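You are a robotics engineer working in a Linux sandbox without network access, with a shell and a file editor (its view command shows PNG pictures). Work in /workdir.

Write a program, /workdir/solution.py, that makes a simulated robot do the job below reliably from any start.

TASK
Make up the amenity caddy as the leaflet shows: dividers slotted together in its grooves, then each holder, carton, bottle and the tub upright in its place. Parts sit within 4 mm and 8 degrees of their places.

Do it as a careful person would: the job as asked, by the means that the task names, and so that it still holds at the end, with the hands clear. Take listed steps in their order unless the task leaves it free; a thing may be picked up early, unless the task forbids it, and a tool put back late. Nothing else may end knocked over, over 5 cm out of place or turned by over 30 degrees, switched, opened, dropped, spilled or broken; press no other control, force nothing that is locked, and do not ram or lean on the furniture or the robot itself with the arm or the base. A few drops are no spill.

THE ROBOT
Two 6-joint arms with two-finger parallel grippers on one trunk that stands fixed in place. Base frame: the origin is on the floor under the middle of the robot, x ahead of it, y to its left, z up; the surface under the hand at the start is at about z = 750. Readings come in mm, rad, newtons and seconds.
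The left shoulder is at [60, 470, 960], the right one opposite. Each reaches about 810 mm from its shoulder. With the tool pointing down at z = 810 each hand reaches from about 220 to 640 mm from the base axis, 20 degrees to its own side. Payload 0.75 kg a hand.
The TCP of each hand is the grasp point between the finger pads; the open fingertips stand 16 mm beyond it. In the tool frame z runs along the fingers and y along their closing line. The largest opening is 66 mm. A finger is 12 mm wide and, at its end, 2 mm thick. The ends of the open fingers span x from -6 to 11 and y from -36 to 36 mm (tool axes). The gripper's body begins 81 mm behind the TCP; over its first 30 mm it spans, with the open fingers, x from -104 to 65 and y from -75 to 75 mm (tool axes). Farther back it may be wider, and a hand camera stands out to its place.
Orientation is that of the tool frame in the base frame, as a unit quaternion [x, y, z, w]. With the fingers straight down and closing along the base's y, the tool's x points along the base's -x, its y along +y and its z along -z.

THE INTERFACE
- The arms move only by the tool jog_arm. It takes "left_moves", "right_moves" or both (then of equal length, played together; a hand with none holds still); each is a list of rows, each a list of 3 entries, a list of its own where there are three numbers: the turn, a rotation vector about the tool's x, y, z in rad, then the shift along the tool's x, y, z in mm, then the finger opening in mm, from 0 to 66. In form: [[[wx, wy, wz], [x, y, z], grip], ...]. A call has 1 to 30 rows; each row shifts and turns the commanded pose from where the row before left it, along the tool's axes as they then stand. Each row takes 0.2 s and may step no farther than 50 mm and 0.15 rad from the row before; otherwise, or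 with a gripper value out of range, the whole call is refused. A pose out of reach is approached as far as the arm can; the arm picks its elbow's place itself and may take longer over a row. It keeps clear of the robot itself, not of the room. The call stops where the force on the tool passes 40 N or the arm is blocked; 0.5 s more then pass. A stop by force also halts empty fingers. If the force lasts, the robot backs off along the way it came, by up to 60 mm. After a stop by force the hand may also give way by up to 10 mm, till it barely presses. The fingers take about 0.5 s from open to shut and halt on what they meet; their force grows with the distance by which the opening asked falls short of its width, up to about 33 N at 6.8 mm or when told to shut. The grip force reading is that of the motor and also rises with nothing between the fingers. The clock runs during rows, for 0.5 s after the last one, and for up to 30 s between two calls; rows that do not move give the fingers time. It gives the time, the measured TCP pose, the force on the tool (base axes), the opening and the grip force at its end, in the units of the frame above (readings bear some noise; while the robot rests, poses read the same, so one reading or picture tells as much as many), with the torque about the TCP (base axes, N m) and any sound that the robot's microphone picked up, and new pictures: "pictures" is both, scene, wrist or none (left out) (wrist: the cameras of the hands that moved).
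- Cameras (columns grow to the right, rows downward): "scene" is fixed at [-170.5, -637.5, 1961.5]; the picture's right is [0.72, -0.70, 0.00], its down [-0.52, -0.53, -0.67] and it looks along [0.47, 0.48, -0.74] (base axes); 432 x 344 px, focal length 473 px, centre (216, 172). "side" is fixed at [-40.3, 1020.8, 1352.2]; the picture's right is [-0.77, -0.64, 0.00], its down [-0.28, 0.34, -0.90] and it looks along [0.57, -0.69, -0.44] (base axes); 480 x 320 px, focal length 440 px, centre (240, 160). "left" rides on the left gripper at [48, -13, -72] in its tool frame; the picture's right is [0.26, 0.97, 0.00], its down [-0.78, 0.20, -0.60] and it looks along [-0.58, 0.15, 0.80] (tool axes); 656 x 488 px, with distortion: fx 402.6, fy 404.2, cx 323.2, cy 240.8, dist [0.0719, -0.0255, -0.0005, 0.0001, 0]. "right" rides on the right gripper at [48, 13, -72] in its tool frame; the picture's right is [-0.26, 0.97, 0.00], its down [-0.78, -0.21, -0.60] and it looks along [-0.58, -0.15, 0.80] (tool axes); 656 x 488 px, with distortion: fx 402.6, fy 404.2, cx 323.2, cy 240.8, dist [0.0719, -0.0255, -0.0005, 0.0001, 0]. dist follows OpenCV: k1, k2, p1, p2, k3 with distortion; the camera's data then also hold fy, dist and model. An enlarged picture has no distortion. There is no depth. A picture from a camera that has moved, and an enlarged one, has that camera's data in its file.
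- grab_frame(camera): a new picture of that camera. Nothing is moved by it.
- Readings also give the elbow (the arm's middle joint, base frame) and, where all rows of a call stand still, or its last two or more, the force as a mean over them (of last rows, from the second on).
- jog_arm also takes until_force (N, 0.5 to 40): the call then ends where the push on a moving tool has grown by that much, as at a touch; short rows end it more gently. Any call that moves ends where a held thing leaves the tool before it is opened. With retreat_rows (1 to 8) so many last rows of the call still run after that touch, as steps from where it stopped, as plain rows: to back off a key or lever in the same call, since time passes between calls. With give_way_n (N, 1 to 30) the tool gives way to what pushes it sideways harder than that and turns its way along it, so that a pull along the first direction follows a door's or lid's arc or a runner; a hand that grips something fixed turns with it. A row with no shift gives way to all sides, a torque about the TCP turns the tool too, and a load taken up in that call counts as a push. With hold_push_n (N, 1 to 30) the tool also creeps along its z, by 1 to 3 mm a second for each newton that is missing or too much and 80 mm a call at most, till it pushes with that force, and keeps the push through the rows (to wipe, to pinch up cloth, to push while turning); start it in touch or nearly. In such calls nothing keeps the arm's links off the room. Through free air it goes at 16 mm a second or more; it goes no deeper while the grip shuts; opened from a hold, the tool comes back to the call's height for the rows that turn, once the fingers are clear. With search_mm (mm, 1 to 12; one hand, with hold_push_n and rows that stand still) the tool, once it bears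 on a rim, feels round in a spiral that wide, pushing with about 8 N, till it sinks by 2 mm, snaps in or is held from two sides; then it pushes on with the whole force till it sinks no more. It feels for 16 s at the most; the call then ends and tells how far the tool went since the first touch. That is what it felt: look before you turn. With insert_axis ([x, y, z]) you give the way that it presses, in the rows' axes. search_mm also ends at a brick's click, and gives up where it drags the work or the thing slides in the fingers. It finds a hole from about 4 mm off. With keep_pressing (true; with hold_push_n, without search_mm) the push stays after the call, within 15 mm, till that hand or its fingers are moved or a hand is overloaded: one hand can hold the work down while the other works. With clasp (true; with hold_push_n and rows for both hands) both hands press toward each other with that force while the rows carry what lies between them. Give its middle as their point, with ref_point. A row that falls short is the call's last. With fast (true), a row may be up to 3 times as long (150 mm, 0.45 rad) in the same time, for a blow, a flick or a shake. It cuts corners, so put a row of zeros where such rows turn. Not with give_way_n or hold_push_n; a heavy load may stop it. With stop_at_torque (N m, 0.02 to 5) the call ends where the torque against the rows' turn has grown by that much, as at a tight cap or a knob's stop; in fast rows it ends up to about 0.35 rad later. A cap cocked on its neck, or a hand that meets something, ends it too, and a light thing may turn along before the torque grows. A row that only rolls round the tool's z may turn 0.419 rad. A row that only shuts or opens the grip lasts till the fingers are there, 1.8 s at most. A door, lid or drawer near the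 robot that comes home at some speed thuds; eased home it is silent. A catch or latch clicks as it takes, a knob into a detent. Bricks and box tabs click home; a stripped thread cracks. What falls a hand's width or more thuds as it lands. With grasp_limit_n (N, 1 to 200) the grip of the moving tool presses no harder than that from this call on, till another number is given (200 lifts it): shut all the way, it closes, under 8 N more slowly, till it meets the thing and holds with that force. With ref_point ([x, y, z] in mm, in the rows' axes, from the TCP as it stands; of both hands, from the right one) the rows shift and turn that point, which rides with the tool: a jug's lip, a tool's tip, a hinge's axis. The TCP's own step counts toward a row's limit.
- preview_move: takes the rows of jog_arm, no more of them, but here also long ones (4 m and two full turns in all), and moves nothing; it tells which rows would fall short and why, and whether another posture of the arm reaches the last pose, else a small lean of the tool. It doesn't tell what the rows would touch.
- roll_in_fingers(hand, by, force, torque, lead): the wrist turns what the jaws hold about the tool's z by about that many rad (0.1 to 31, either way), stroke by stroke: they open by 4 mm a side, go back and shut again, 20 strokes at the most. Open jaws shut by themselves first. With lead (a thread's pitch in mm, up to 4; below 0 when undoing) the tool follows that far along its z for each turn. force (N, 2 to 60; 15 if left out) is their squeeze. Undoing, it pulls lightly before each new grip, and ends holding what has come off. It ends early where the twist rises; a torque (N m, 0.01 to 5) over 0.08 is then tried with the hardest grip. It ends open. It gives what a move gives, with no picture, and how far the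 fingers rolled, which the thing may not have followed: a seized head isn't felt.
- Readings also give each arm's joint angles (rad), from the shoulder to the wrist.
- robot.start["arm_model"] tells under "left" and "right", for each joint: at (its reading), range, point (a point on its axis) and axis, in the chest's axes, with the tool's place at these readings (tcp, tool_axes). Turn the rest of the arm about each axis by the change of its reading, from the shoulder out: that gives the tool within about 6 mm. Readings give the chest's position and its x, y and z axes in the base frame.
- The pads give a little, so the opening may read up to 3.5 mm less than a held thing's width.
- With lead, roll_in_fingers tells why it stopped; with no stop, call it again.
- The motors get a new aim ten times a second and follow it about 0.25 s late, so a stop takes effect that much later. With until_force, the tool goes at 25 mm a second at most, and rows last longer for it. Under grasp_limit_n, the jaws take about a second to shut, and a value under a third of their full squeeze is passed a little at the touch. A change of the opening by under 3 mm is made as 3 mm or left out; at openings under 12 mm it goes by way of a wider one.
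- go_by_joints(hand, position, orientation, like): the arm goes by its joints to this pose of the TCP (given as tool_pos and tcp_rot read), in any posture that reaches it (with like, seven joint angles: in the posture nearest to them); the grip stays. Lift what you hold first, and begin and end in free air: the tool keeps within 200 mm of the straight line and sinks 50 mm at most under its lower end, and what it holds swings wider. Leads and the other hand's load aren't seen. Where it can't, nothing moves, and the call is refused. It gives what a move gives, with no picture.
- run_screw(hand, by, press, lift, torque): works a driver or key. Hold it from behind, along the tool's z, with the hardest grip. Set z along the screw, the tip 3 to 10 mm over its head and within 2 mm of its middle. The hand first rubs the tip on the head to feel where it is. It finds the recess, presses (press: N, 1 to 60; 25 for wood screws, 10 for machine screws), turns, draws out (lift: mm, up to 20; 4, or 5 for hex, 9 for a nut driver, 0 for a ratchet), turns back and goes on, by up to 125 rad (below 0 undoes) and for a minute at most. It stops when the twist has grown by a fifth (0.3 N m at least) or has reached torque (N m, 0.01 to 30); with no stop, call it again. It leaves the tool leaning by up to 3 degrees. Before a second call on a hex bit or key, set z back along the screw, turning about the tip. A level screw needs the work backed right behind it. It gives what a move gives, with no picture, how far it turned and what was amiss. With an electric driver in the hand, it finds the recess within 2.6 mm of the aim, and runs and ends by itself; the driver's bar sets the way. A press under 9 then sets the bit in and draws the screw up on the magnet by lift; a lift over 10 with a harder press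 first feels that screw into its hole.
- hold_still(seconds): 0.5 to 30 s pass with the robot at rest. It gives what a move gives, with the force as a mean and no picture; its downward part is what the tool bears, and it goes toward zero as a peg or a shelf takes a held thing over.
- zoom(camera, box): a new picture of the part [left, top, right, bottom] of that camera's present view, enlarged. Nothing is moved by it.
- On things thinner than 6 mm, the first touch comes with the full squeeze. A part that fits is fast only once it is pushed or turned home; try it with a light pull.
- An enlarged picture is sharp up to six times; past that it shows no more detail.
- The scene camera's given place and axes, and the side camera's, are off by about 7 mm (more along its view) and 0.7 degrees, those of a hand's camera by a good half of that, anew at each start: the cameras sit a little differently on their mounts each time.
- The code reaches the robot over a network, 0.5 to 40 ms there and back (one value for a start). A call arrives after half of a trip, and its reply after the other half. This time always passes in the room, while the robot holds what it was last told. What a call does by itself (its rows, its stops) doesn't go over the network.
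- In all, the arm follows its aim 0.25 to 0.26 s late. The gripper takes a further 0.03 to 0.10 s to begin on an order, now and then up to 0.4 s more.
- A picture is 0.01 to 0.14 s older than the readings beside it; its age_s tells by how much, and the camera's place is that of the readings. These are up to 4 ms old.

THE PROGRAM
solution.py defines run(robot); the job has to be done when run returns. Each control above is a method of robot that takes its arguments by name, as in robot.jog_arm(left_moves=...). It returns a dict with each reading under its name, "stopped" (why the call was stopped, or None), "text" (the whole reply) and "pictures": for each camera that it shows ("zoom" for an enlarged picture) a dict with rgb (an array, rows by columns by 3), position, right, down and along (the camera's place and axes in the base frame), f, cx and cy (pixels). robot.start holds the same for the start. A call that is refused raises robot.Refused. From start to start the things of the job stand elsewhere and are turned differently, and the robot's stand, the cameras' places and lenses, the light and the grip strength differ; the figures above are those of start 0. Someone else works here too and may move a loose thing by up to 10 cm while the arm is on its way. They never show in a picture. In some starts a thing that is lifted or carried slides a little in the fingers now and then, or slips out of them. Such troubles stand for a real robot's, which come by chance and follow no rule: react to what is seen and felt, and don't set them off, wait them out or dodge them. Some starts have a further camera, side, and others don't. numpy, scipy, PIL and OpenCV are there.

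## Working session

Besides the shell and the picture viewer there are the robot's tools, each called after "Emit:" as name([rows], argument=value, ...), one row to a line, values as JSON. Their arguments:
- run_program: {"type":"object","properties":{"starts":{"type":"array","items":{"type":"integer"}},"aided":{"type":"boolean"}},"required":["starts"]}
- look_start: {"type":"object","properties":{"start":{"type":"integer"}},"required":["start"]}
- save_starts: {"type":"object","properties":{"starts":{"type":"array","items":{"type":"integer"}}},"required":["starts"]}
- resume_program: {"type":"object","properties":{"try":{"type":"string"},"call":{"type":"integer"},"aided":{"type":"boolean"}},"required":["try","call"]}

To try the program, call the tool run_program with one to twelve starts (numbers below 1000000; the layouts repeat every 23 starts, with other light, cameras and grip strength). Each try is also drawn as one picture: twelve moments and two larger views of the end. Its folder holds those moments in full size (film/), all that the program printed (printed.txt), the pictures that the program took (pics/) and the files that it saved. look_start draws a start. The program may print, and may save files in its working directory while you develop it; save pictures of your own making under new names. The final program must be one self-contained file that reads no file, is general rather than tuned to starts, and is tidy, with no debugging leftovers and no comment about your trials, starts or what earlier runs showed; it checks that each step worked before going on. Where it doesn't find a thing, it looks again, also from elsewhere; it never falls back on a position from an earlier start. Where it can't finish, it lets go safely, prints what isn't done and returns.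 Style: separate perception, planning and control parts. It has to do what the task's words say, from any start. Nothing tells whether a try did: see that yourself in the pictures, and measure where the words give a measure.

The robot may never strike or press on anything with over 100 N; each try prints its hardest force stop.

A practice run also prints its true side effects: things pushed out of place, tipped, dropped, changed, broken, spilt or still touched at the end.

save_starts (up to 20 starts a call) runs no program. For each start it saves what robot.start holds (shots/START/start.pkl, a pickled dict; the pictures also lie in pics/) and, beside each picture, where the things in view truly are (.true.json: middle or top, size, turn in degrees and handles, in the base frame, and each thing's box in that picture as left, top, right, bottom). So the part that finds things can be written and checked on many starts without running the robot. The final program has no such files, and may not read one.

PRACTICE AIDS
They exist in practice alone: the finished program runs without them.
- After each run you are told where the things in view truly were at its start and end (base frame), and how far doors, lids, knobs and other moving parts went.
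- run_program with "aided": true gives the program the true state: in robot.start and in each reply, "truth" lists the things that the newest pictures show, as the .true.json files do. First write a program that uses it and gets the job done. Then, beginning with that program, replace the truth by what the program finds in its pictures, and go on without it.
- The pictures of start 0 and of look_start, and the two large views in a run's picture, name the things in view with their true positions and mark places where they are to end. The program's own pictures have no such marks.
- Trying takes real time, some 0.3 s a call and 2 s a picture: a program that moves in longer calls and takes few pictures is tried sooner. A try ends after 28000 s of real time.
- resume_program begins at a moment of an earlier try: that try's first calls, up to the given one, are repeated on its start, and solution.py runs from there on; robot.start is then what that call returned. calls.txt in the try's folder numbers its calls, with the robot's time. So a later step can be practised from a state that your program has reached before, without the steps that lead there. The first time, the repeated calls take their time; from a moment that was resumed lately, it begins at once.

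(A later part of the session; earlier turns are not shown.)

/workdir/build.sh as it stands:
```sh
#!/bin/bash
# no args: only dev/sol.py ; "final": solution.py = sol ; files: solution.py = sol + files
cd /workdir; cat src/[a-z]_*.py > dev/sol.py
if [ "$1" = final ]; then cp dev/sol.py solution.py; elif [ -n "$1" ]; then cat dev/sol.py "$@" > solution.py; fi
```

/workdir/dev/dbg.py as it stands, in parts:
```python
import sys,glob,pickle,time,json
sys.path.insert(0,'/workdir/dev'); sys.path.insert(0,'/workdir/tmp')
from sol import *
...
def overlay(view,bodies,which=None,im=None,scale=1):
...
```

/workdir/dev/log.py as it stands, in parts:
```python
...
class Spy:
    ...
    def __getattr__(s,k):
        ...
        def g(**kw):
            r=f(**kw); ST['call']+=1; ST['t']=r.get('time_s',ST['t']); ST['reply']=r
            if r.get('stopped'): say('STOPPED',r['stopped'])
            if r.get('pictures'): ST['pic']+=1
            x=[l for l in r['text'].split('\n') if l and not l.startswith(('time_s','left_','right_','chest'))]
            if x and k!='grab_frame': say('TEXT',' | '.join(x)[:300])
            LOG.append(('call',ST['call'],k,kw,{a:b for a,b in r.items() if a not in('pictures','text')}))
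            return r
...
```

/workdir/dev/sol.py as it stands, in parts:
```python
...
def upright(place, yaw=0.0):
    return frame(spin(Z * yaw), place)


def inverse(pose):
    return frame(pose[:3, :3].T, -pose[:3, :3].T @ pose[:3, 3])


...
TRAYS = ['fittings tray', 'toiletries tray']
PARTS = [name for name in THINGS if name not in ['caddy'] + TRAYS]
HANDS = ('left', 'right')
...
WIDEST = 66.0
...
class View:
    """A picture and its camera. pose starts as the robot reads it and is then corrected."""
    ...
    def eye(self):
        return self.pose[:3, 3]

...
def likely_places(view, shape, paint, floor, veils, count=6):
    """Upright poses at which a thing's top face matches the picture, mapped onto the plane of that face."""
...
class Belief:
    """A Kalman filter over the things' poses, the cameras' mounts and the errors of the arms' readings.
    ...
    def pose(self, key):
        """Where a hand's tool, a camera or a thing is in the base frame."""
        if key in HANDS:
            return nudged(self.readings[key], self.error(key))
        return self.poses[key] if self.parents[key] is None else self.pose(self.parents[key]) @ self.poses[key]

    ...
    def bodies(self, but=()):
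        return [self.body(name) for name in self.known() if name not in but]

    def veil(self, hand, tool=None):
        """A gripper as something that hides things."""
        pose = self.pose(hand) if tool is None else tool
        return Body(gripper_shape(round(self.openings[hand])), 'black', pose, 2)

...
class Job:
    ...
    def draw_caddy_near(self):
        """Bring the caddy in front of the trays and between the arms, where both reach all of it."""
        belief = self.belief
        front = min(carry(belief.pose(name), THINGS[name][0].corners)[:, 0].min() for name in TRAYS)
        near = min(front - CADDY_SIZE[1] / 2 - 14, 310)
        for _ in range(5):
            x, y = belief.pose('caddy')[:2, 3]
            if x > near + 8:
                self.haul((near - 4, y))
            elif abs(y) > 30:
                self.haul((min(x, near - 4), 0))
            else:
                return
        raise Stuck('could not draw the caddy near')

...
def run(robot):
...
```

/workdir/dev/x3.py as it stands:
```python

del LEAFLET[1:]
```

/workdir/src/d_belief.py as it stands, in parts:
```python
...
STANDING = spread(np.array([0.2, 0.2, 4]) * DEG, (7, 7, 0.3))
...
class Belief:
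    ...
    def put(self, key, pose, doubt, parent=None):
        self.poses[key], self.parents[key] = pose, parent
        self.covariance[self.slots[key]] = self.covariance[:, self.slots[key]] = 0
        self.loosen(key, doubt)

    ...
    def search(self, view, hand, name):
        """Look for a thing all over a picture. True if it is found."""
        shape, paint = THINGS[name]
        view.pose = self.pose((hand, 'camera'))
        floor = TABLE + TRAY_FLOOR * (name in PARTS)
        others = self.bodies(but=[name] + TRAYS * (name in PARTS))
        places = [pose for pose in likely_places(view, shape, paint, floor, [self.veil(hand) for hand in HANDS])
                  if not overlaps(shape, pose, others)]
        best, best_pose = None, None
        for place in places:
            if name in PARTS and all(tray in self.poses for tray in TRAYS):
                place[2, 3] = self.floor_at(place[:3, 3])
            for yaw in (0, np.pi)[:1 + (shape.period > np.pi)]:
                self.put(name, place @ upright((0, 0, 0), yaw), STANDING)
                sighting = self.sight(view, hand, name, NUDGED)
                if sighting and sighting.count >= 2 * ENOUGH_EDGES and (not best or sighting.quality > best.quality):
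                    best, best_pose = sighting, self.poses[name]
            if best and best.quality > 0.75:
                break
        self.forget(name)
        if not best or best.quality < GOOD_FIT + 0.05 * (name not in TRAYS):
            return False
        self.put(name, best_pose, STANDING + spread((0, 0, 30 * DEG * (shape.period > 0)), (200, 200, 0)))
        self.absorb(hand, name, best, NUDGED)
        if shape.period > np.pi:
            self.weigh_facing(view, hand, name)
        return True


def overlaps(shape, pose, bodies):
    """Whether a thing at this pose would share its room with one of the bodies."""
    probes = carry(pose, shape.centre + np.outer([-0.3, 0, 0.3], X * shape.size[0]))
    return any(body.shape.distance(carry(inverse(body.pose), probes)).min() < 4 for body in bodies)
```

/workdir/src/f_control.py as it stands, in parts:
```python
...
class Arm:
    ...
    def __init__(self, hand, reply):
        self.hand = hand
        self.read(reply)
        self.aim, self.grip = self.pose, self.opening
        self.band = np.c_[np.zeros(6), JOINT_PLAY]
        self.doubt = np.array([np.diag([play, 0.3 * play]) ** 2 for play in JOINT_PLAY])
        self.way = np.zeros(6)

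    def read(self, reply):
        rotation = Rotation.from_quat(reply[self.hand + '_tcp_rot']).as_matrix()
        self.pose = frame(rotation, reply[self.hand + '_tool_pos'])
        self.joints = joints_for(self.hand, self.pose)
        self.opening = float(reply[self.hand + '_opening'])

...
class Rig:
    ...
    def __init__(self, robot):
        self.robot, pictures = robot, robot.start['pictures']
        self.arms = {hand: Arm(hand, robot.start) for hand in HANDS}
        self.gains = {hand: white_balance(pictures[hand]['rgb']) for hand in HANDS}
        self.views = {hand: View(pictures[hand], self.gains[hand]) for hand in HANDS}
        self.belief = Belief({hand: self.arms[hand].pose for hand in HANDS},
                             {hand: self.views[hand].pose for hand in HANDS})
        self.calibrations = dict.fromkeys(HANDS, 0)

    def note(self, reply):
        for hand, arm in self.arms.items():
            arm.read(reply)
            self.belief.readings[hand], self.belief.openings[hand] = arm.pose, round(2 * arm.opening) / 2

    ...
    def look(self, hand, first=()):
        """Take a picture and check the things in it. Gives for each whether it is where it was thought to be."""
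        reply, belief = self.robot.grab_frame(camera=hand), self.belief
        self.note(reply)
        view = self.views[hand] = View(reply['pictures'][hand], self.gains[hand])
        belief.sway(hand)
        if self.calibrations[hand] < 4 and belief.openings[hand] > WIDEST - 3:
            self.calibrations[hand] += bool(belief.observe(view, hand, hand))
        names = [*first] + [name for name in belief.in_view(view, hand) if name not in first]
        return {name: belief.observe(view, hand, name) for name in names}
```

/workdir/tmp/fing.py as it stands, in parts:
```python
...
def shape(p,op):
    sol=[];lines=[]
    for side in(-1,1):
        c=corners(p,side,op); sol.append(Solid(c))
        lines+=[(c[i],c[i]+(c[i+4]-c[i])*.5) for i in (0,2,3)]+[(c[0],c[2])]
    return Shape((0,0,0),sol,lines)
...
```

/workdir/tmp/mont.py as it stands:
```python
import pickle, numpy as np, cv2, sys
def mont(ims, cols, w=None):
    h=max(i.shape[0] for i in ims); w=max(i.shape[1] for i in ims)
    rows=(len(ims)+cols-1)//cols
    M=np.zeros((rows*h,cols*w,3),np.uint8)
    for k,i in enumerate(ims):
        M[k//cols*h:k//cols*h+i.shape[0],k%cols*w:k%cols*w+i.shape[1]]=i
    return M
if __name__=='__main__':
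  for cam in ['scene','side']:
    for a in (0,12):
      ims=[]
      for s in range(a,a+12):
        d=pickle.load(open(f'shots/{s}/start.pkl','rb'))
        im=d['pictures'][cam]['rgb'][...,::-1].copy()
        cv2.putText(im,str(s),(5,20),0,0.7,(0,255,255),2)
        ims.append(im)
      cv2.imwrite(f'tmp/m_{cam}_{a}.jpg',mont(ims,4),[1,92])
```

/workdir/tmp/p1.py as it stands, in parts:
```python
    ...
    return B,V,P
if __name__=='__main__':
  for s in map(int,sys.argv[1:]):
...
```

Emit:
run_program(starts=[0,3,19])

```text
start 0: the program ran to its end; ended at 5 s after 3 calls; force stops 0; side effects: none; picture: runs/010_start0/film.png
truly, at the start (base frame, mm): amenity caddy middle [527.0, -12.0, 772.0], turned -96.0 degrees; long divider middle [462.0, 290.0, 772.0], turned -90.0 degrees; short divider middle [402.0, 358.0, 772.0], turned -90.0 degrees; short divider middle [402.0, 222.0, 772.0], turned -90.0 degrees; bottle holder middle [542.0, 350.0, 779.0], turned -90.0 degrees; bottle holder middle [526.0, 237.0, 779.0], turned 66.0 degrees; orange shampoo bottle middle [557.0, -324.0, 802.0], turned -89.0 degrees; white conditioner bottle middle [554.0, -208.0, 802.0], turned -89.0 degrees; green shower gel bottle middle [559.0, -382.0, 802.0], turned -89.0 degrees; pink lotion bottle middle [556.0, -266.0, 802.0], turned -89.0 degrees; blue dental kit carton middle [420.0, -353.0, 789.0], turned -89.0 degrees; yellow shower cap carton middle [417.0, -243.0, 789.0], turned -89.0 degrees; purple soap carton middle [485.0, -237.0, 786.0], turned -89.0 degrees; teal cotton pad tub middle [492.0, -323.0, 792.0], turned 68.0 degrees; toiletries tray middle [487.0, -296.0, 755.0], turned -89.0 degrees; fittings tray middle [480.0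, 290.0, 759.0], turned -90.0 degrees
truly, at the end (base frame, mm): amenity caddy middle [527.0, -12.0, 772.0], turned -96.0 degrees; long divider middle [462.0, 290.0, 772.0], turned -90.0 degrees; short divider middle [402.0, 358.0, 772.0], turned -90.0 degrees; short divider middle [402.0, 222.0, 772.0], turned -90.0 degrees; bottle holder middle [542.0, 350.0, 779.0], turned -90.0 degrees; bottle holder middle [526.0, 237.0, 779.0], turned 66.0 degrees; orange shampoo bottle middle [557.0, -324.0, 802.0], turned -89.0 degrees; white conditioner bottle middle [554.0, -208.0, 802.0], turned -89.0 degrees; green shower gel bottle middle [559.0, -382.0, 802.0], turned -89.0 degrees; pink lotion bottle middle [556.0, -266.0, 802.0], turned -89.0 degrees; blue dental kit carton middle [420.0, -353.0, 789.0], turned -89.0 degrees; yellow shower cap carton middle [417.0, -243.0, 789.0], turned -89.0 degrees; purple soap carton middle [485.0, -237.0, 786.0], turned -89.0 degrees; teal cotton pad tub middle [492.0, -323.0, 792.0], turned 68.0 degrees; toiletries tray middle [487.0, -296.0, 755.0], turned -89.0 degrees; folded teal t-shirt middle [505.0, -598.0, 781.0], turned -89.0 degrees
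Traceback (most recent call last):
  File "solution.py", line 1591, in run
    try: _run(Spy(robot))
         ~~~~^^^^^^^^^^^^
  File "solution.py", line 1528, in run
    job.survey()
    ~~~~~~~~~~^^
  File "solution.py", line 1556, in g
    r=f(self,*a,**k)
  File "solution.py", line 1370, in survey
    self.inspect(hand, (500, 40 + 290 * side), 520, STOCK[hand])
    ~~~~~~~~~~~~^^^^^^^^^^^^^^^^^^^^^^^^^^^^^^^^^^^^^^^^^^^^^^^^
  File "solution.py", line 1556, in g
    r=f(self,*a,**k)
  File "solution.py", line 1353, in inspect
    seen, belief = self.rig.look(hand), self.belief
                   ~~~~~~~~~~~~~^^^^^^
  File "solution.py", line 1556, in g
    r=f(self,*a,**k)
  File "solution.py", line 1314, in look
    self.note(reply)
    ~~~~~~~~~^^^^^^^
  File "solution.py", line 1256, in note
    arm.read(reply)
    ~~~~~~~~^^^^^^^
  File "solution.py", line 1199, in read
    rotation = Rotation.from_quat(reply[self.hand + '_tcp_rot']).as_matrix()
                                  ~~~~~^^^^^^^^^^^^^^^^^^^^^^^^
KeyError: 'left_tcp_rot'

calls 3 pics 1 sim 5s real 6s cpu 1s

start 3: the program ran to its end; ended at 6 s after 3 calls; force stops 0; side effects: none; picture: runs/010_start3/film.png
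truly, at the start (base frame, mm): amenity caddy middle [526.0, -13.0, 772.0], turned 90.0 degrees; long divider middle [467.0, 291.0, 772.0], turned -89.0 degrees; short divider middle [405.0, 358.0, 772.0], turned -89.0 degrees; short divider middle [408.0, 222.0, 772.0], turned -89.0 degrees; bottle holder middle [531.0, 350.0, 779.0], turned -98.0 degrees; bottle holder middle [547.0, 232.0, 779.0], turned -89.0 degrees; orange shampoo bottle middle [550.0, -324.0, 802.0], turned -90.0 degrees; white conditioner bottle middle [550.0, -208.0, 802.0], turned -90.0 degrees; green shower gel bottle middle [550.0, -382.0, 802.0], turned -90.0 degrees; pink lotion bottle middle [550.0, -266.0, 802.0], turned -90.0 degrees; blue dental kit carton middle [412.0, -350.0, 789.0], turned -90.0 degrees; yellow shower cap carton middle [412.0, -240.0, 789.0], turned -90.0 degrees; purple soap carton middle [472.0, -227.0, 786.0], turned -138.0 degrees; teal cotton pad tub middle [480.0, -350.0, 792.0], turned -90.0 degrees; toiletries tray middle [480.0, -295.0, 755.0], turned -90.0 degrees; fittings tray middle [484.0, 291.0, 759.0], turned -89.0 degrees
truly, at the end (base frame, mm): amenity caddy middle [526.0, -13.0, 772.0], turned 90.0 degrees; long divider middle [467.0, 291.0, 772.0], turned -89.0 degrees; short divider middle [405.0, 358.0, 772.0], turned -89.0 degrees; short divider middle [408.0, 222.0, 772.0], turned -89.0 degrees; bottle holder middle [531.0, 350.0, 779.0], turned -98.0 degrees; bottle holder middle [547.0, 232.0, 779.0], turned -89.0 degrees; orange shampoo bottle middle [550.0, -324.0, 802.0], turned -90.0 degrees; white conditioner bottle middle [550.0, -208.0, 802.0], turned -90.0 degrees; green shower gel bottle middle [550.0, -382.0, 802.0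], turned -90.0 degrees; pink lotion bottle middle [550.0, -266.0, 802.0], turned -90.0 degrees; blue dental kit carton middle [412.0, -350.0, 789.0], turned -90.0 degrees; yellow shower cap carton middle [412.0, -240.0, 789.0], turned -90.0 degrees; purple soap carton middle [472.0, -227.0, 786.0], turned -138.0 degrees; teal cotton pad tub middle [480.0, -350.0, 792.0], turned -90.0 degrees; toiletries tray middle [480.0, -295.0, 755.0], turned -90.0 degrees; folded teal t-shirt middle [505.0, -598.0, 781.0], turned -89.0 degrees
Traceback (most recent call last):
  File "solution.py", line 1591, in run
    try: _run(Spy(robot))
         ~~~~^^^^^^^^^^^^
  File "solution.py", line 1528, in run
    job.survey()
    ~~~~~~~~~~^^
  File "solution.py", line 1556, in g
    r=f(self,*a,**k)
  File "solution.py", line 1370, in survey
    self.inspect(hand, (500, 40 + 290 * side), 520, STOCK[hand])
    ~~~~~~~~~~~~^^^^^^^^^^^^^^^^^^^^^^^^^^^^^^^^^^^^^^^^^^^^^^^^
  File "solution.py", line 1556, in g
    r=f(self,*a,**k)
  File "solution.py", line 1353, in inspect
    seen, belief = self.rig.look(hand), self.belief
                   ~~~~~~~~~~~~~^^^^^^
  File "solution.py", line 1556, in g
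    r=f(self,*a,**k)
  File "solution.py", line 1314, in look
    self.note(reply)
    ~~~~~~~~~^^^^^^^
  File "solution.py", line 1256, in note
    arm.read(reply)
    ~~~~~~~~^^^^^^^
  File "solution.py", line 1199, in read
    rotation = Rotation.from_quat(reply[self.hand + '_tcp_rot']).as_matrix()
                                  ~~~~~^^^^^^^^^^^^^^^^^^^^^^^^
KeyError: 'left_tcp_rot'

calls 3 pics 1 sim 6s real 8s cpu 1s

start 19: the program ran to its end; ended at 0 s after 1 calls; force stops 0; side effects: none; picture: runs/010_start19/film.png
truly, at the start (base frame, mm): amenity caddy middle [558.0, 147.0, 772.0], turned -97.0 degrees; long divider middle [512.0, 440.0, 772.0], turned -90.0 degrees; short divider middle [452.0, 508.0, 772.0], turned -90.0 degrees; short divider middle [452.0, 372.0, 772.0], turned -90.0 degrees; bottle holder middle [579.0, 487.0, 779.0], turned 132.0 degrees; bottle holder middle [563.0, 347.0, 779.0], turned -93.0 degrees; orange shampoo bottle middle [600.0, -174.0, 802.0], turned -90.0 degrees; white conditioner bottle middle [600.0, -58.0, 802.0], turned -90.0 degrees; green shower gel bottle middle [600.0, -232.0, 802.0], turned -90.0 degrees; pink lotion bottle middle [539.0, -138.0, 802.0], turned 8.0 degrees; blue dental kit carton middle [462.0, -200.0, 789.0], turned -90.0 degrees; yellow shower cap carton middle [462.0, -90.0, 789.0], turned -90.0 degrees; purple soap carton middle [527.0, -55.0, 786.0], turned 50.0 degrees; teal cotton pad tub middle [530.0, -200.0, 792.0], turned -90.0 degrees; toiletries tray middle [530.0, -145.0, 755.0], turned -90.0 degrees; fittings tray middle [530.0, 440.0, 759.0], turned -90.0 degrees
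truly, at the end (base frame, mm): amenity caddy middle [558.0, 147.0, 772.0], turned -97.0 degrees; long divider middle [512.0, 440.0, 772.0], turned -90.0 degrees; short divider middle [452.0, 508.0, 772.0], turned -90.0 degrees; short divider middle [452.0, 372.0, 772.0], turned -90.0 degrees; bottle holder middle [579.0, 487.0, 779.0], turned 132.0 degrees; bottle holder middle [563.0, 347.0, 779.0], turned -93.0 degrees; orange shampoo bottle middle [600.0, -174.0, 802.0], turned -90.0 degrees; white conditioner bottle middle [600.0, -58.0, 802.0], turned -90.0 degrees; green shower gel bottle middle [600.0, -232.0, 802.0], turned -90.0 degrees; pink lotion bottle middle [539.0, -138.0, 802.0], turned 8.0 degrees; blue dental kit carton middle [462.0, -200.0, 789.0], turned -90.0 degrees; yellow shower cap carton middle [462.0, -90.0, 789.0], turned -90.0 degrees; purple soap carton middle [527.0, -55.0, 786.0], turned 50.0 degrees; teal cotton pad tub middle [530.0, -200.0, 792.0], turned -90.0 degrees; toiletries tray middle [530.0, -145.0, 755.0], turned -90.0 degrees; fittings tray middle [530.0, 440.0, 759.0], turned -90.0 degrees
Traceback (most recent call last):
  File "solution.py", line 1591, in run
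    try: _run(Spy(robot))
         ~~~~^^^^^^^^^^^^
  File "solution.py", line 1528, in run
    job.survey()
    ~~~~~~~~~~^^
  File "solution.py", line 1556, in g
    r=f(self,*a,**k)
  File "solution.py", line 1368, in survey
    self.rig.move({hand: [RESTS[hand]] for hand in HANDS})
    ~~~~~~~~~~~~~^^^^^^^^^^^^^^^^^^^^^^^^^^^^^^^^^^^^^^^^^
  File "solution.py", line 1556, in g
    r=f(self,*a,**k)
  File "solution.py", line 1280, in move
    done = self.send(rows)
  File "solution.py", line 1265, in send
    reply = self.robot.jog_arm(**moves, **options)
  File "solution.py", line 1544, in g
    r=f(**kw); ST['call']+=1; ST['t']=r.get('time_s',ST['t']); ST['reply']=r
Refused: 66.1 is not a number from 0 to 66

calls 0 pics 0 sim 0s real 0s cpu 0s
```

```bash
cd /workdir; python3 - <<'E'
p='/workdir/src/f_control.py'; s=open(p).read()
s=s.replace("self.aim, self.grip = self.pose, self.opening","self.aim, self.grip = self.pose, WIDEST")
s=s.replace("""        reply, belief = self.robot.grab_frame(camera=hand), self.belief
        self.note(reply)
        view = self.views[hand] = View(reply['pictures'][hand], self.gains[hand])
""","""        belief = self.belief
        view = self.views[hand] = View(self.robot.grab_frame(camera=hand)['pictures'][hand], self.gains[hand])
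        belief.readings[hand] = view.pose @ inverse(self.mounts[hand])
""")
s=s.replace("""        self.calibrations = dict""","""        self.mounts = {hand: self.belief.poses[hand, 'camera'] for hand in HANDS}
        self.calibrations = dict""")
open(p,'w').write(s)
E
./build.sh dev/log.py dev/x3.py
```

```text
(no output)
```

Emit:
run_program(starts=[0])

```text
start 0: the program ran to its end; ended at 30 s after 15 calls; force stops 0; side effects: none; picture: runs/011_start0/film.png
truly, at the start (base frame, mm): amenity caddy middle [527.0, -12.0, 772.0], turned -96.0 degrees; long divider middle [462.0, 290.0, 772.0], turned -90.0 degrees; short divider middle [402.0, 358.0, 772.0], turned -90.0 degrees; short divider middle [402.0, 222.0, 772.0], turned -90.0 degrees; bottle holder middle [542.0, 350.0, 779.0], turned -90.0 degrees; bottle holder middle [526.0, 237.0, 779.0], turned 66.0 degrees; orange shampoo bottle middle [557.0, -324.0, 802.0], turned -89.0 degrees; white conditioner bottle middle [554.0, -208.0, 802.0], turned -89.0 degrees; green shower gel bottle middle [559.0, -382.0, 802.0], turned -89.0 degrees; pink lotion bottle middle [556.0, -266.0, 802.0], turned -89.0 degrees; blue dental kit carton middle [420.0, -353.0, 789.0], turned -89.0 degrees; yellow shower cap carton middle [417.0, -243.0, 789.0], turned -89.0 degrees; purple soap carton middle [485.0, -237.0, 786.0], turned -89.0 degrees; teal cotton pad tub middle [492.0, -323.0, 792.0], turned 68.0 degrees; toiletries tray middle [487.0, -296.0, 755.0], turned -89.0 degrees; fittings tray middle [480.0, 290.0, 759.0], turned -90.0 degrees
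truly, at the end (base frame, mm): amenity caddy middle [527.0, -12.0, 772.0], turned -96.0 degrees; long divider middle [462.0, 290.0, 772.0], turned -90.0 degrees; short divider middle [402.0, 358.0, 772.0], turned -90.0 degrees; short divider middle [402.0, 222.0, 772.0], turned -90.0 degrees; bottle holder middle [542.0, 350.0, 779.0], turned -90.0 degrees; bottle holder middle [526.0, 237.0, 779.0], turned 66.0 degrees; orange shampoo bottle middle [557.0, -324.0, 802.0], turned -89.0 degrees; white conditioner bottle middle [554.0, -208.0, 802.0], turned -89.0 degrees; green shower gel bottle middle [559.0, -382.0, 802.0], turned -89.0 degrees; pink lotion bottle middle [556.0, -266.0, 802.0], turned -89.0 degrees; blue dental kit carton middle [420.0, -353.0, 789.0], turned -89.0 degrees; yellow shower cap carton middle [417.0, -243.0, 789.0], turned -89.0 degrees; purple soap carton middle [485.0, -237.0, 786.0], turned -89.0 degrees; teal cotton pad tub middle [492.0, -323.0, 792.0], turned 68.0 degrees; fittings tray middle [480.0, 290.0, 759.0], turned -90.0 degrees; toiletries tray middle [487.0, -296.0, 755.0], turned -89.0 degrees
Not done: did not find toiletries tray
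calls 15 pics 6 sim 30s real 44s cpu 7s
```

```bash
cd /workdir; cut -c1-220 runs/011_start0/log.txt
```

```text
[0 0s] ## survey
[1 3s] TEXT left joints allow a turn about the tool's z of: [3.142, -2.793] | right joints allow a turn about the tool's z of: [2.793, -3.142]
[1 3s]  mv l [330. 330. 980.] miss [-0.6  0.4  0.5] [-0.7  0.  -0. ] F [ 6.9 -4.   1.4] 
[1 3s]  mv r [ 330. -330.  980.] miss [ 0.4 -1.5 -0.5] [0.3 0.1 0. ] F [7.4 4.7 1. ] 
[1 3s] ## inspect left (500, 330)
[2 5s] TEXT left joints allow a turn about the tool's z of: [3.665, -2.269]
[2 5s]  mv l [ 285.6  277.4 1152.1] miss [-0.1  0.7 -2.2] [0.  0.3 0. ] F [-2.1  2.6 -7.2] 
[3 5s] look l left+87/62~3
[3 5s] search fitr True [479.7 275.2 750. ] 88 f0
[3 5s] search lodi True [462.7 277.2 755. ] -92 f19
[3 5s] search fishdi True [404.2 347.7 755. ] -92 f4
[3 5s] search seshdi True [399.2 210.8 755. ] -92 f10
[3 5s] search fiho True [524.4 221.2 755. ] 64 f0
[3 5s] search seho True [544.  334.2 755. ] 89 f0
[3 5s] ## inspect left
[4 10s] TEXT left joints allow a turn about the tool's z of: [3.665, -2.269]
[4 10s]  mv l [ 315.2  240.3 1049.6] miss [-0.  -1.5  1.8] [-0.1  0.1  0.1] F [ 2.2 -2.7  2.3] 
[5 10s] look l left+91/62 fitr+97/191~3 lodi+92/168 fishdi+90/79 seshdi+98/72 fiho+94/138 seho+97/137
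[5 10s] ## inspect left (520, 40)
[6 13s] TEXT left joints allow a turn about the tool's z of: [3.491, -2.618]
[6 13s]  mv l [ 329.5  106.7 1018.8] miss [-1.8  0.5 -0.8] [0.2 0.2 0.5] F [-3.4  6.7 -2.9] 
[7 13s] look l left+82/62 fitr+98/96~4 lodi+92/110 seshdi+95/80 fiho+96/114
[7 13s] search caddy True [518.7 -22.  750.1] -97 f40
[8 17s] TEXT left joints allow a turn about the tool's z of: [3.142, -2.967]
[8 17s]  mv l [330. 330. 980.] miss [ 0.1 -2.2 -1. ] [-0.4  0.4 -0. ] F [ 3.3 -1.6  1.1] 
[8 17s] ## inspect right (500, -250)
[9 20s] TEXT right joints allow a turn about the tool's z of: [2.094, -3.84]
[9 20s]  mv r [ 285.6 -197.4 1152.1] miss [-2.8  0.2 -0.9] [-0.5 -0.1  0.1] F [-1.6 -4.1 -3.6] 
[10 20s] look r right+81/64~8 caddy+87/236~16
[10 20s] search totr False
[10 20s] search tub True [ 482.9 -331.8  755. ] -0 f0
[10 20s] search deki True [ 409.8 -360.4  755. ] 90 f0
[10 20s] search shca True [ 409.6 -250.   755. ] 90 f0
[10 20s] search soap True [ 477.2 -244.8  755. ] 89 f0
[10 20s] search shamp True [ 546.5 -333.9  755. ] -0 f0
[10 20s] search condi True [ 547.  -217.7  755. ] -0 f0
[10 20s] search shge True [ 546.3 -391.6  755. ] 0 f0
[10 20s] search lotio True [ 546.7 -275.7  755. ] 0 f0
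[10 20s] ## inspect right
[11 24s] TEXT right joints allow a turn about the tool's z of: [2.443, -3.491]
[11 24s]  mv r [ 341.9 -263.3 1049.6] miss [-2.   1.8  1.1] [ 0.1  0.1 -0.2] F [1.4 1.5 2.1] 
[12 24s] look r right+88/64 tub+90/75~5 deki+96/93 shca+98/86 soap+93/66 shamp+95/45 condi+78/53 shge+94/53 lotio+69/56
[12 24s] search totr False
[12 24s] ## inspect right
[13 27s] TEXT right joints allow a turn about the tool's z of: [2.618, -3.491]
[13 27s]  mv r [ 328.2  -88.7 1018.8] miss [-1.9 -0.  -0.8] [-0.5  0.  -0.3] F [-4.5 -7.7 -4.1] 
[14 27s] look r right+80/64 caddy+98/426~6 fitr+94/91 seshdi? fiho? seho? shca+97/41 soap+86/55 condi+87/45 lotio+86/30
[15 30s] TEXT right joints allow a turn about the tool's z of: [2.967, -3.142]
[15 30s]  mv r [ 330. -330.  980.] miss [-0.5  1.9  0.4] [0.1 0.2 0. ] F [1.7 0.2 1.3] 
```

```bash
cd /workdir; ls runs/011_start0/pics | head -30; cat > dev/rep.py <<'E'
# replay helpers: looks(run) -> list of (call,hand,pre,post,gains); view(run,look)
import sys; sys.path.insert(0,'/workdir/dev')
from dbg import *
import os,copy
def load(run): return pickle.load(open(f'/workdir/runs/{run}/log.pkl','rb'))
def looks(run):
    L=[l for l in load(run) if l[0]=='look']
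    files=sorted(f for f in glob.glob(f'/workdir/runs/{run}/pics/*.png') if not os.path.basename(f).startswith('000'))
    return {l[1]:(l,f) for l,f in zip(L,files)}
def belief_of(d):
    b=Belief.__new__(Belief); b.__dict__.update(copy.deepcopy(d)); b.covariance=b.covariance.astype(float); return b
def view_of(item,post=True):
    l,f=item; j=json.load(open(f[:-4]+'.json')); j['rgb']=cv2.imread(f)[...,::-1]
    if 'dist' not in j: j['dist']=[0.0719,-0.0255,-0.0005,0.0001,0]
    v=View(j,l[5]); b=belief_of(l[4 if post else 3]); 
    if not post: b.readings=dict(l[4]['readings'])
    v.pose=b.pose((l[2],'camera')); return v,b,l[2]
if __name__=='__main__':
    # rep.py run call [call...]  -> tmp/a.jpg with overlays ; call may be N or N:x0,y0,x1,y1 ; suffix r = raw
    ims=[]; run=None
    for a in sys.argv[1:]:
        if '_' in a: run=a; LL=looks(run); continue
        c,_,box=a.partition(':'); raw=c.endswith('r'); c=int(c.rstrip('r'))
        v,b,h=view_of(LL[c]); sc=1
        if box: box=list(map(int,box.split(','))); sc=656/(box[2]-box[0])
        im=overlay(v,[] if raw else b.bodies()+[b.veil(x) for x in HANDS],scale=sc)
        if box: im=im[int(box[1]*sc):int(box[1]*sc)+488,int(box[0]*sc):int(box[0]*sc)+656]; im=cv2.copyMakeBorder(im,0,488-im.shape[0],0,656-im.shape[1],cv2.BORDER_CONSTANT)
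        im=np.ascontiguousarray(im); cv2.putText(im,f'{run[4:]} {c} {h}',(5,20),0,.6,(255,255,255),2); ims.append(im)
    cv2.imwrite('/workdir/tmp/a.jpg',mont(ims,2 if len(ims)<5 else 3),[1,88])
E
cat runs/011_start0/pics/*right.json | head -c 700; OMP_NUM_THREADS=1 python3 dev/rep.py 011_start0 10 12
```

```text
000_left.json
000_left.png
000_right.json
000_right.png
000_scene.json
000_scene.png
000_side.json
000_side.png
004_left.json
004_left.png
007_left.json
007_left.png
009_left.json
009_left.png
013_right.json
013_right.png
016_right.json
016_right.png
018_right.json
018_right.png
{"position": [298.6, -219.9, 1073.4], "right": [0.2539, 0.9672, -0.0071], "down": [0.7808, -0.2006, 0.5917], "along": [0.5708, -0.1558, -0.8062], "f": 402.6, "cx": 323.2, "cy": 240.8, "fy": 404.2, "dist": [0.0719, -0.0255, -0.0005, 0.0001, 0], "model": "radial", "age_s": 0.101}{"position": [234.7, -182.6, 1224.0], "right": [0.2549, 0.9669, -0.008], "down": [0.7755, -0.1994, 0.599], "along": [0.5776, -0.1589, -0.8007], "f": 402.6, "cx": 323.2, "cy": 240.8, "fy": 404.2, "dist": [0.0719, -0.0255, -0.0005, 0.0001, 0], "model": "radial", "age_s": 0.086}{"position": [298.3, -250.2, 1124.7], "right": [0.2135, 0.9769, -0.0023], "down": [0.8002, -0.1736, 0.574], "along": [0.5604, -0.1244, -0.8189], "
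```

View /workdir/tmp/a.jpg

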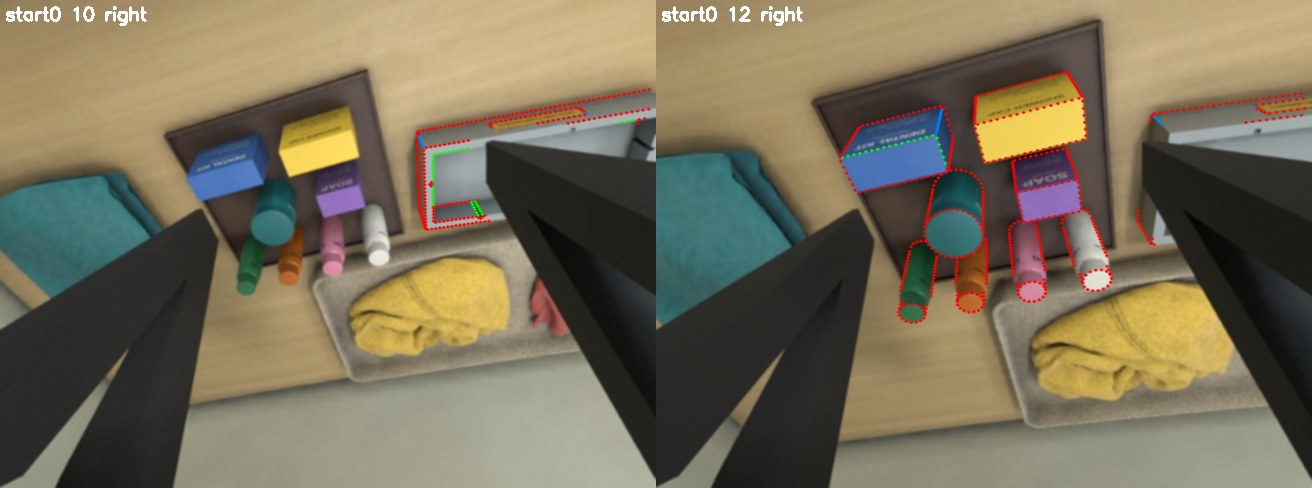

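```bash
cd /workdir; python3 - <<'E'
p='/workdir/src/d_belief.py'; s=open(p).read()
old=s[s.index("        others = self.bodies(but=[name] + TRAYS * (name in PARTS))"):s.index("        best, best_pose = None, None")]
new='''        veils = [self.veil(hand) for hand in HANDS] + (self.bodies(but=TRAYS) if name in TRAYS else [])
        others = self.bodies(but=[name] + (TRAYS if name in PARTS else PARTS))
        places = [pose for pose in likely_places(view, shape, paint, floor, veils) if not overlaps(shape, pose, others)]
        doubt = STANDING * (1 if name in PARTS else 3)
'''
s=s.replace(old,new).replace("self.put(name, place @ upright((0, 0, 0), yaw), STANDING)","self.put(name, place @ upright((0, 0, 0), yaw), doubt)")
open(p,'w').write(s)
p='/workdir/dev/log.py'; s=open(p).read()
s=s.replace("('time_s','left_','right_','chest')","('time_s','left_','right_','chest','left joints allow','right joints allow')")
open(p,'w').write(s)
E
./build.sh dev/log.py dev/x3.py; OMP_NUM_THREADS=1 python3 - <<'E'
import sys; sys.path.insert(0,'dev')
from rep import *
LL=looks('011_start0')
for c in(10,12):
    v,b,h=view_of(LL[c]); print(b.search(v,h,'toiletries tray'), b.poses.get('toiletries tray',np.eye(4))[:3,3])
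E
```

```text
False [0. 0. 0.]
True [ 478.89 -303.39  749.96]
```

Emit:
run_program(starts=[0])

```text
start 0: the program ran to its end; ended at 119 s after 80 calls; force stops 0; side effects: none; picture: runs/012_start0/film.png
truly, at the start (base frame, mm): amenity caddy middle [527.0, -12.0, 772.0], turned -96.0 degrees; long divider middle [462.0, 290.0, 772.0], turned -90.0 degrees; short divider middle [402.0, 358.0, 772.0], turned -90.0 degrees; short divider middle [402.0, 222.0, 772.0], turned -90.0 degrees; bottle holder middle [542.0, 350.0, 779.0], turned -90.0 degrees; bottle holder middle [526.0, 237.0, 779.0], turned 66.0 degrees; orange shampoo bottle middle [557.0, -324.0, 802.0], turned -89.0 degrees; white conditioner bottle middle [554.0, -208.0, 802.0], turned -89.0 degrees; green shower gel bottle middle [559.0, -382.0, 802.0], turned -89.0 degrees; pink lotion bottle middle [556.0, -266.0, 802.0], turned -89.0 degrees; blue dental kit carton middle [420.0, -353.0, 789.0], turned -89.0 degrees; yellow shower cap carton middle [417.0, -243.0, 789.0], turned -89.0 degrees; purple soap carton middle [485.0, -237.0, 786.0], turned -89.0 degrees; teal cotton pad tub middle [492.0, -323.0, 792.0], turned 68.0 degrees; toiletries tray middle [487.0, -296.0, 755.0], turned -89.0 degrees; fittings tray middle [480.0, 290.0, 759.0], turned -90.0 degrees
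truly, at the end (base frame, mm): amenity caddy middle [301.0, -18.0, 772.0], turned -89.0 degrees; long divider middle [291.0, -19.0, 777.0], turned -89.0 degrees; short divider middle [402.0, 358.0, 772.0], turned -90.0 degrees; short divider middle [402.0, 222.0, 772.0], turned -90.0 degrees; bottle holder middle [542.0, 350.0, 779.0], turned -90.0 degrees; bottle holder middle [526.0, 237.0, 779.0], turned 66.0 degrees; orange shampoo bottle middle [557.0, -324.0, 802.0], turned -89.0 degrees; white conditioner bottle middle [554.0, -208.0, 802.0], turned -89.0 degrees; green shower gel bottle middle [559.0, -382.0, 802.0], turned -89.0 degrees; pink lotion bottle middle [556.0, -266.0, 802.0], turned -89.0 degrees; blue dental kit carton middle [420.0, -353.0, 789.0], turned -89.0 degrees; yellow shower cap carton middle [417.0, -243.0, 789.0], turned -89.0 degrees; purple soap carton middle [485.0, -237.0, 786.0], turned -89.0 degrees; teal cotton pad tub middle [492.0, -323.0, 792.0], turned 68.0 degrees; toiletries tray middle [487.0, -296.0, 755.0], turned -89.0 degrees; fittings tray middle [480.0, 290.0, 759.0], turned -90.0 degrees
calls 80 pics 22 sim 119s real 177s cpu 11s
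```

```bash
cd /workdir; sed -n '/draw_caddy/,$p' runs/012_start0/log.txt | cut -c1-200
```

```text
[15 31s] ## draw_caddy_near
[15 31s] ## haul (np.float64(287.49112677454764), np.float64(-19.722991725551157))
[15 31s] ## take_hold caddy
[16 35s]  mv r [471.9 -16.  860.4] miss [-3.8  0.3 -9.6] [-1.   0.9 -0. ] F [-3.7 -4.5  2.5] 
[17 35s] look r right+76/64 caddy+87/362~5 fitr+100/99 lodi+90/168 fishdi+84/64 seshdi+81/51 fiho+92/136 seho+86/94
[18 36s]  mv r [472.1 -15.2 818.3] miss [0.2 2.4 3.7] [ 0.2 -0.1 -0. ] F [3.8 1.8 4.4] 
[19 36s] look r caddy+85/373 fitr+96/40 lodi+89/138 fishdi? seshdi? fiho+84/116 seho+74/89
[20 37s]  mv r [472.1 -15.2 816.4] miss [-1.   1.4  0.7] [ 0.1 -0.1  0.1] F [4.4 3.6 2.9] 
[21 38s]  mv r [472.1 -15.2 816.4] miss [-1.5  1.1  1.3] [-0.2  0.1  0.3] F [-13.3 -13.4   0.5] 
[22 39s]  mv r [472.1 -15.2 816.4] miss [-1.5  0.8 -1.9] [-0.  -0.   0.1] F [10.2  9.3 -0.5] 
[23 41s]  mv r [472.1 -15.2 788.4] miss [-0.4  0.8  1.6] [ 0.1 -0.4  0.2] F [2.8 3.3 3.3] C
[24 42s]  grip r 0 -> 9.8 33.2
[25 47s]  mv r [234.5 -22.3 788.1] miss [13.5 -4.  -0. ] [ 0.3 -1.1 -1.3] F [10.9  7.4 -3.6] C
[27 50s]  grip r 34.0 -> 33.8 0.1
[28 51s]  mv r [247.9 -25.9 838.2] miss [-1.2 -4.  -7. ] [-0.6 -0.1 -0. ] F [-0.5 -1.4 -6.1] 
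[28 51s] ## inspect right
[29 54s]  mv r [203.6 -97.2 989.8] miss [-1.7 -0.8 -4.7] [-0.3 -0.1  0.5] F [-0.2 -0.7 -3.1] 
[30 54s] look r caddy+91/456~3 fitr+98/236~6 lodi+86/161 fishdi+78/77 seshdi+84/77 fiho+94/120
[31 58s]  mv r [ 330. -330.  980.] miss [-0.5  1.8  1.7] [ 0.7 -0.3  0.3] F [ 0.4 -0.4 -2.3] 
[31 58s] ## haul (np.float64(287.49112677454764), np.float64(-22.093646607247493))
[31 58s] ## take_hold caddy
[32 62s]  mv r [247.6 -18.3 860.1] miss [-0.4 -0.3  2.1] [ 0.4 -0.4 -0.1] F [1.5 2.6 4. ] 
[33 62s] look r caddy+89/353 seshdi+82/24
[34 63s]  mv r [247.5 -18.3 818.1] miss [0.2 0.9 0.1] [-0.1 -0.2  0.3] F [1.7 3.  3.8] 
[35 63s] look r caddy+78/343~2
[36 64s]  mv r [247.6 -18.3 816. ] miss [-0.1 -0.7 -0.2] [-0.3  0.2  0.1] F [0.3 1.9 2.6] 
[37 66s]  mv r [247.6 -18.3 788. ] miss [0.7 0.3 0.9] [-0.3  0.  -0.1] F [-0.1  3.6  3.2] C
[38 67s]  grip r 0 -> 9.8 32.8
[39 68s]  mv r [234.5 -19.  788. ] miss [10.2 -0.4  0.4] [ 0.5 -0.8 -0.7] F [12.3 15.4 -1.4] C
[41 71s]  grip r 34.0 -> 33.8 0.1
[42 72s]  mv r [244.7 -19.3 838.4] miss [-0.1 -1.5 -6.3] [-0.7  0.   0.2] F [-0.4 -0.5 -5.8] 
[42 72s] ## inspect right
[43 75s]  mv r [200.  -94.9 989.8] miss [-0.5  1.6  0.2] [ 0.4 -0.5  0.4] F [ 0.3  1.1 -1.5] 
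[44 75s] look r caddy+89/471~4 fitr+98/229~2 lodi+88/161 fishdi+78/77 seshdi+85/77 fiho+94/120 seho+91/118
[45 78s]  mv r [ 330. -330.  980.] miss [-0.9  1.3  3.1] [ 0.7 -0.3  0.3] F [-0.5  0.3 -1.9] 
[45 78s] ## fill
[45 78s] ## fetch long divider
[45 78s] ## take_hold long divider
[46 82s]  mv l [467.1 283.9 855.4] miss [-2.1 -2.3 -1.4] [-0.4  0.7 -0.1] F [-6.2  2.   0.3] 
[47 82s] look l left+83/62 lodi+94/142~5 caddy+77/138~4 fitr+95/66~4 seshdi+79/65 fiho+90/144
[48 84s]  mv l [466.7 284.8 813.5] miss [-3.  -2.9 -4. ] [-0.5  1.4 -0. ] F [ 0.1 -0.3  3.8] 
[49 84s] look l lodi+79/208 fitr+99/36 seshdi+70/20 fiho+81/37
[50 85s]  mv l [466.6 285.  811.5] miss [-1.8  0.  -3.4] [ 0.   0.4 -0.6] F [ 3.8 -1.7 -2.7] 
[51 86s]  mv l [466.6 285.  811.5] miss [-0.3  0.4 -2.7] [ 0.1  0.2 -0.2] F [-0.3  0.2 -4. ] 
[52 87s]  mv l [466.6 285.  811.5] miss [-0.4 -0.3 -1.7] [-0.1  0.2  0.1] F [ 8.4 -3.  -4. ] 
[53 89s]  mv l [466.6 285.  789.5] miss [ 0.5 -1.3  1.4] [-0.3 -0.  -0.3] F [ 1.  -1.1  3.1] C
[54 90s]  mv l [466.6 285.  789.5] miss [ 1.  -1.   0.4] [-0.2 -0.4 -0. ] F [ 2.6 -0.8  2.2] 
[55 91s]  mv l [466.6 285.  789.5] miss [ 0.5 -0.3  1.3] [-0.1 -0.1 -0.1] F [-8.6  1.9  0.9] 
[56 92s]  grip l 0 -> 2.9 33.3
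[57 93s]  mv l [466.9 284.8 816. ] miss [-1.4  0.3 -3. ] [ 0.   0.3 -0. ] F [-0.6  0.7 -5.9] 
[57 93s] ## set_in long divider
[58 97s]  mv r [172.2 -92.5 905.7] miss [ 0.3 -1.2  2.9] [ 0.1 -0.5  0. ] F [ 0.   0.  -0.4] 
[59 101s]  mv l [289.3 -22.7 863.9] miss [2.6 1.2 2. ] [ 0.3 -1.   0.3] F [-5.2 11.   0.1] 
[60 101s] look r caddy+86/338~12 lodi+83/149~6 fitr+95/47 fishdi+66/15 seshdi+65/15 fiho+85/30
[61 101s] look l caddy+67/175~4 lodi+68/69~5 totr? tub? deki? shca? soap? shamp? condi? lotio?
[61 101s]   rel lodi [-5.3  2.7 66.5] tilt [2.  0.5] yaw 0.89 sd [0.52, 0.8, 1.81]
[62 103s]  mv l [289.8 -22.8 835.7] miss [-0.6 -0.1 -0.1] [-0.  -0.4 -0.1] F [ 1.4 -2.6  2.4] 
[63 103s] look r caddy+94/238 lodi+90/164~2 fitr+95/34 fishdi+81/15 seshdi+82/56 fiho?
[64 103s] look l caddy+68/176 lodi+66/68 totr? shca? soap? condi?
[64 103s]   rel lodi [-2.9 -2.  39.4] tilt [1.8 0.2] yaw -0.38 sd [0.16, 0.22, 0.31]
[64 103s] ## enter left long divider
[65 105s]  mv l [290.4 -23.6 831.9] miss [-0.2  0.  -0.7] [ 0.3 -0.2 -0.4] F [-6.6 10.8 -0.6] 
[66 106s]  mv l [290.4 -23.6 823.4] miss [ 0.7 -0.4  4.9] [-0.  -0.2 -0.3] F [-2.2  1.8  7.4] C
[67 107s]  mv l [290.4 -23.6 832.4] miss [-0.2  0.5 -3.8] [0.3 0.2 0.2] F [ 1.  -0.7 -5.6] 
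[68 108s]  mv l [290.4 -23.6 831.9] miss [ 0.4  0.1 -1. ] [ 0.1 -0.1 -0. ] F [  5.3 -10.6  -4.1] 
[69 109s]  mv l [290.4 -23.6 831.9] miss [0.3 0.  0.1] [0.1 0.1 0.3] F [ 5.1 -8.1 -3.6] 
[70 110s]  mv l [290.4 -23.6 823.4] miss [-0.3 -0.4  0.7] [ 0.2  0.1 -0.1] F [ 1.  -0.2  2.8] C
[71 112s]  mv l [290.4 -23.6 810.1] miss [-0.  -0.9  1.7] [ 0.1 -0.  -0.3] F [ 0.2 -1.8  2.7] C
[72 114s]  mv l [290.4 -23.6 797.8] miss [-0.3 -1.1  1. ] [ 0.2  0.1 -0.2] F [-0.1 -1.5  2. ] C
[73 115s]  mv l [290.4 -23.6 792.4] miss [-0.3 -1.2  3.1] [ 0.1  0.1 -0.2] F [-1.8 -0.4 10. ] C
[75 116s] look r caddy+93/334 lodi+85/139 fitr? fishdi? seshdi? fiho?
[76 116s] look l caddy+63/163 lodi!39/67
[76 116s]   rel lodi [-0.2 -0.7  0.6] tilt [-0.2 -0. ] yaw -0.04 sd [0.19, 0.23, 0.28]
[77 118s]  grip l 16.0 -> 15.9 0.0
[78 119s]  mv l [290.1 -24.7 841.5] miss [ 2.   1.1 -0.7] [ 0.3 -0.5 -0. ] F [-0.3  1.5 -5.9] 
[79 119s] look r caddy+93/393 lodi+89/162 fitr+95/53 fishdi+70/15 seshdi+75/77 fiho?100/8
[80 119s] look l caddy+73/208 lodi+81/81 totr+93/48 shca? soap? condi?
[80 119s]   rel lodi [ 0.2 -0.2 -0. ] tilt [-0.1  0.2] yaw 0.10 sd [0.22, 0.21, 0.21]
```

```bash
cd /workdir; OMP_NUM_THREADS=1 python3 dev/rep.py 012_start0 63 64 75 76
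```

```text
(no output)
```

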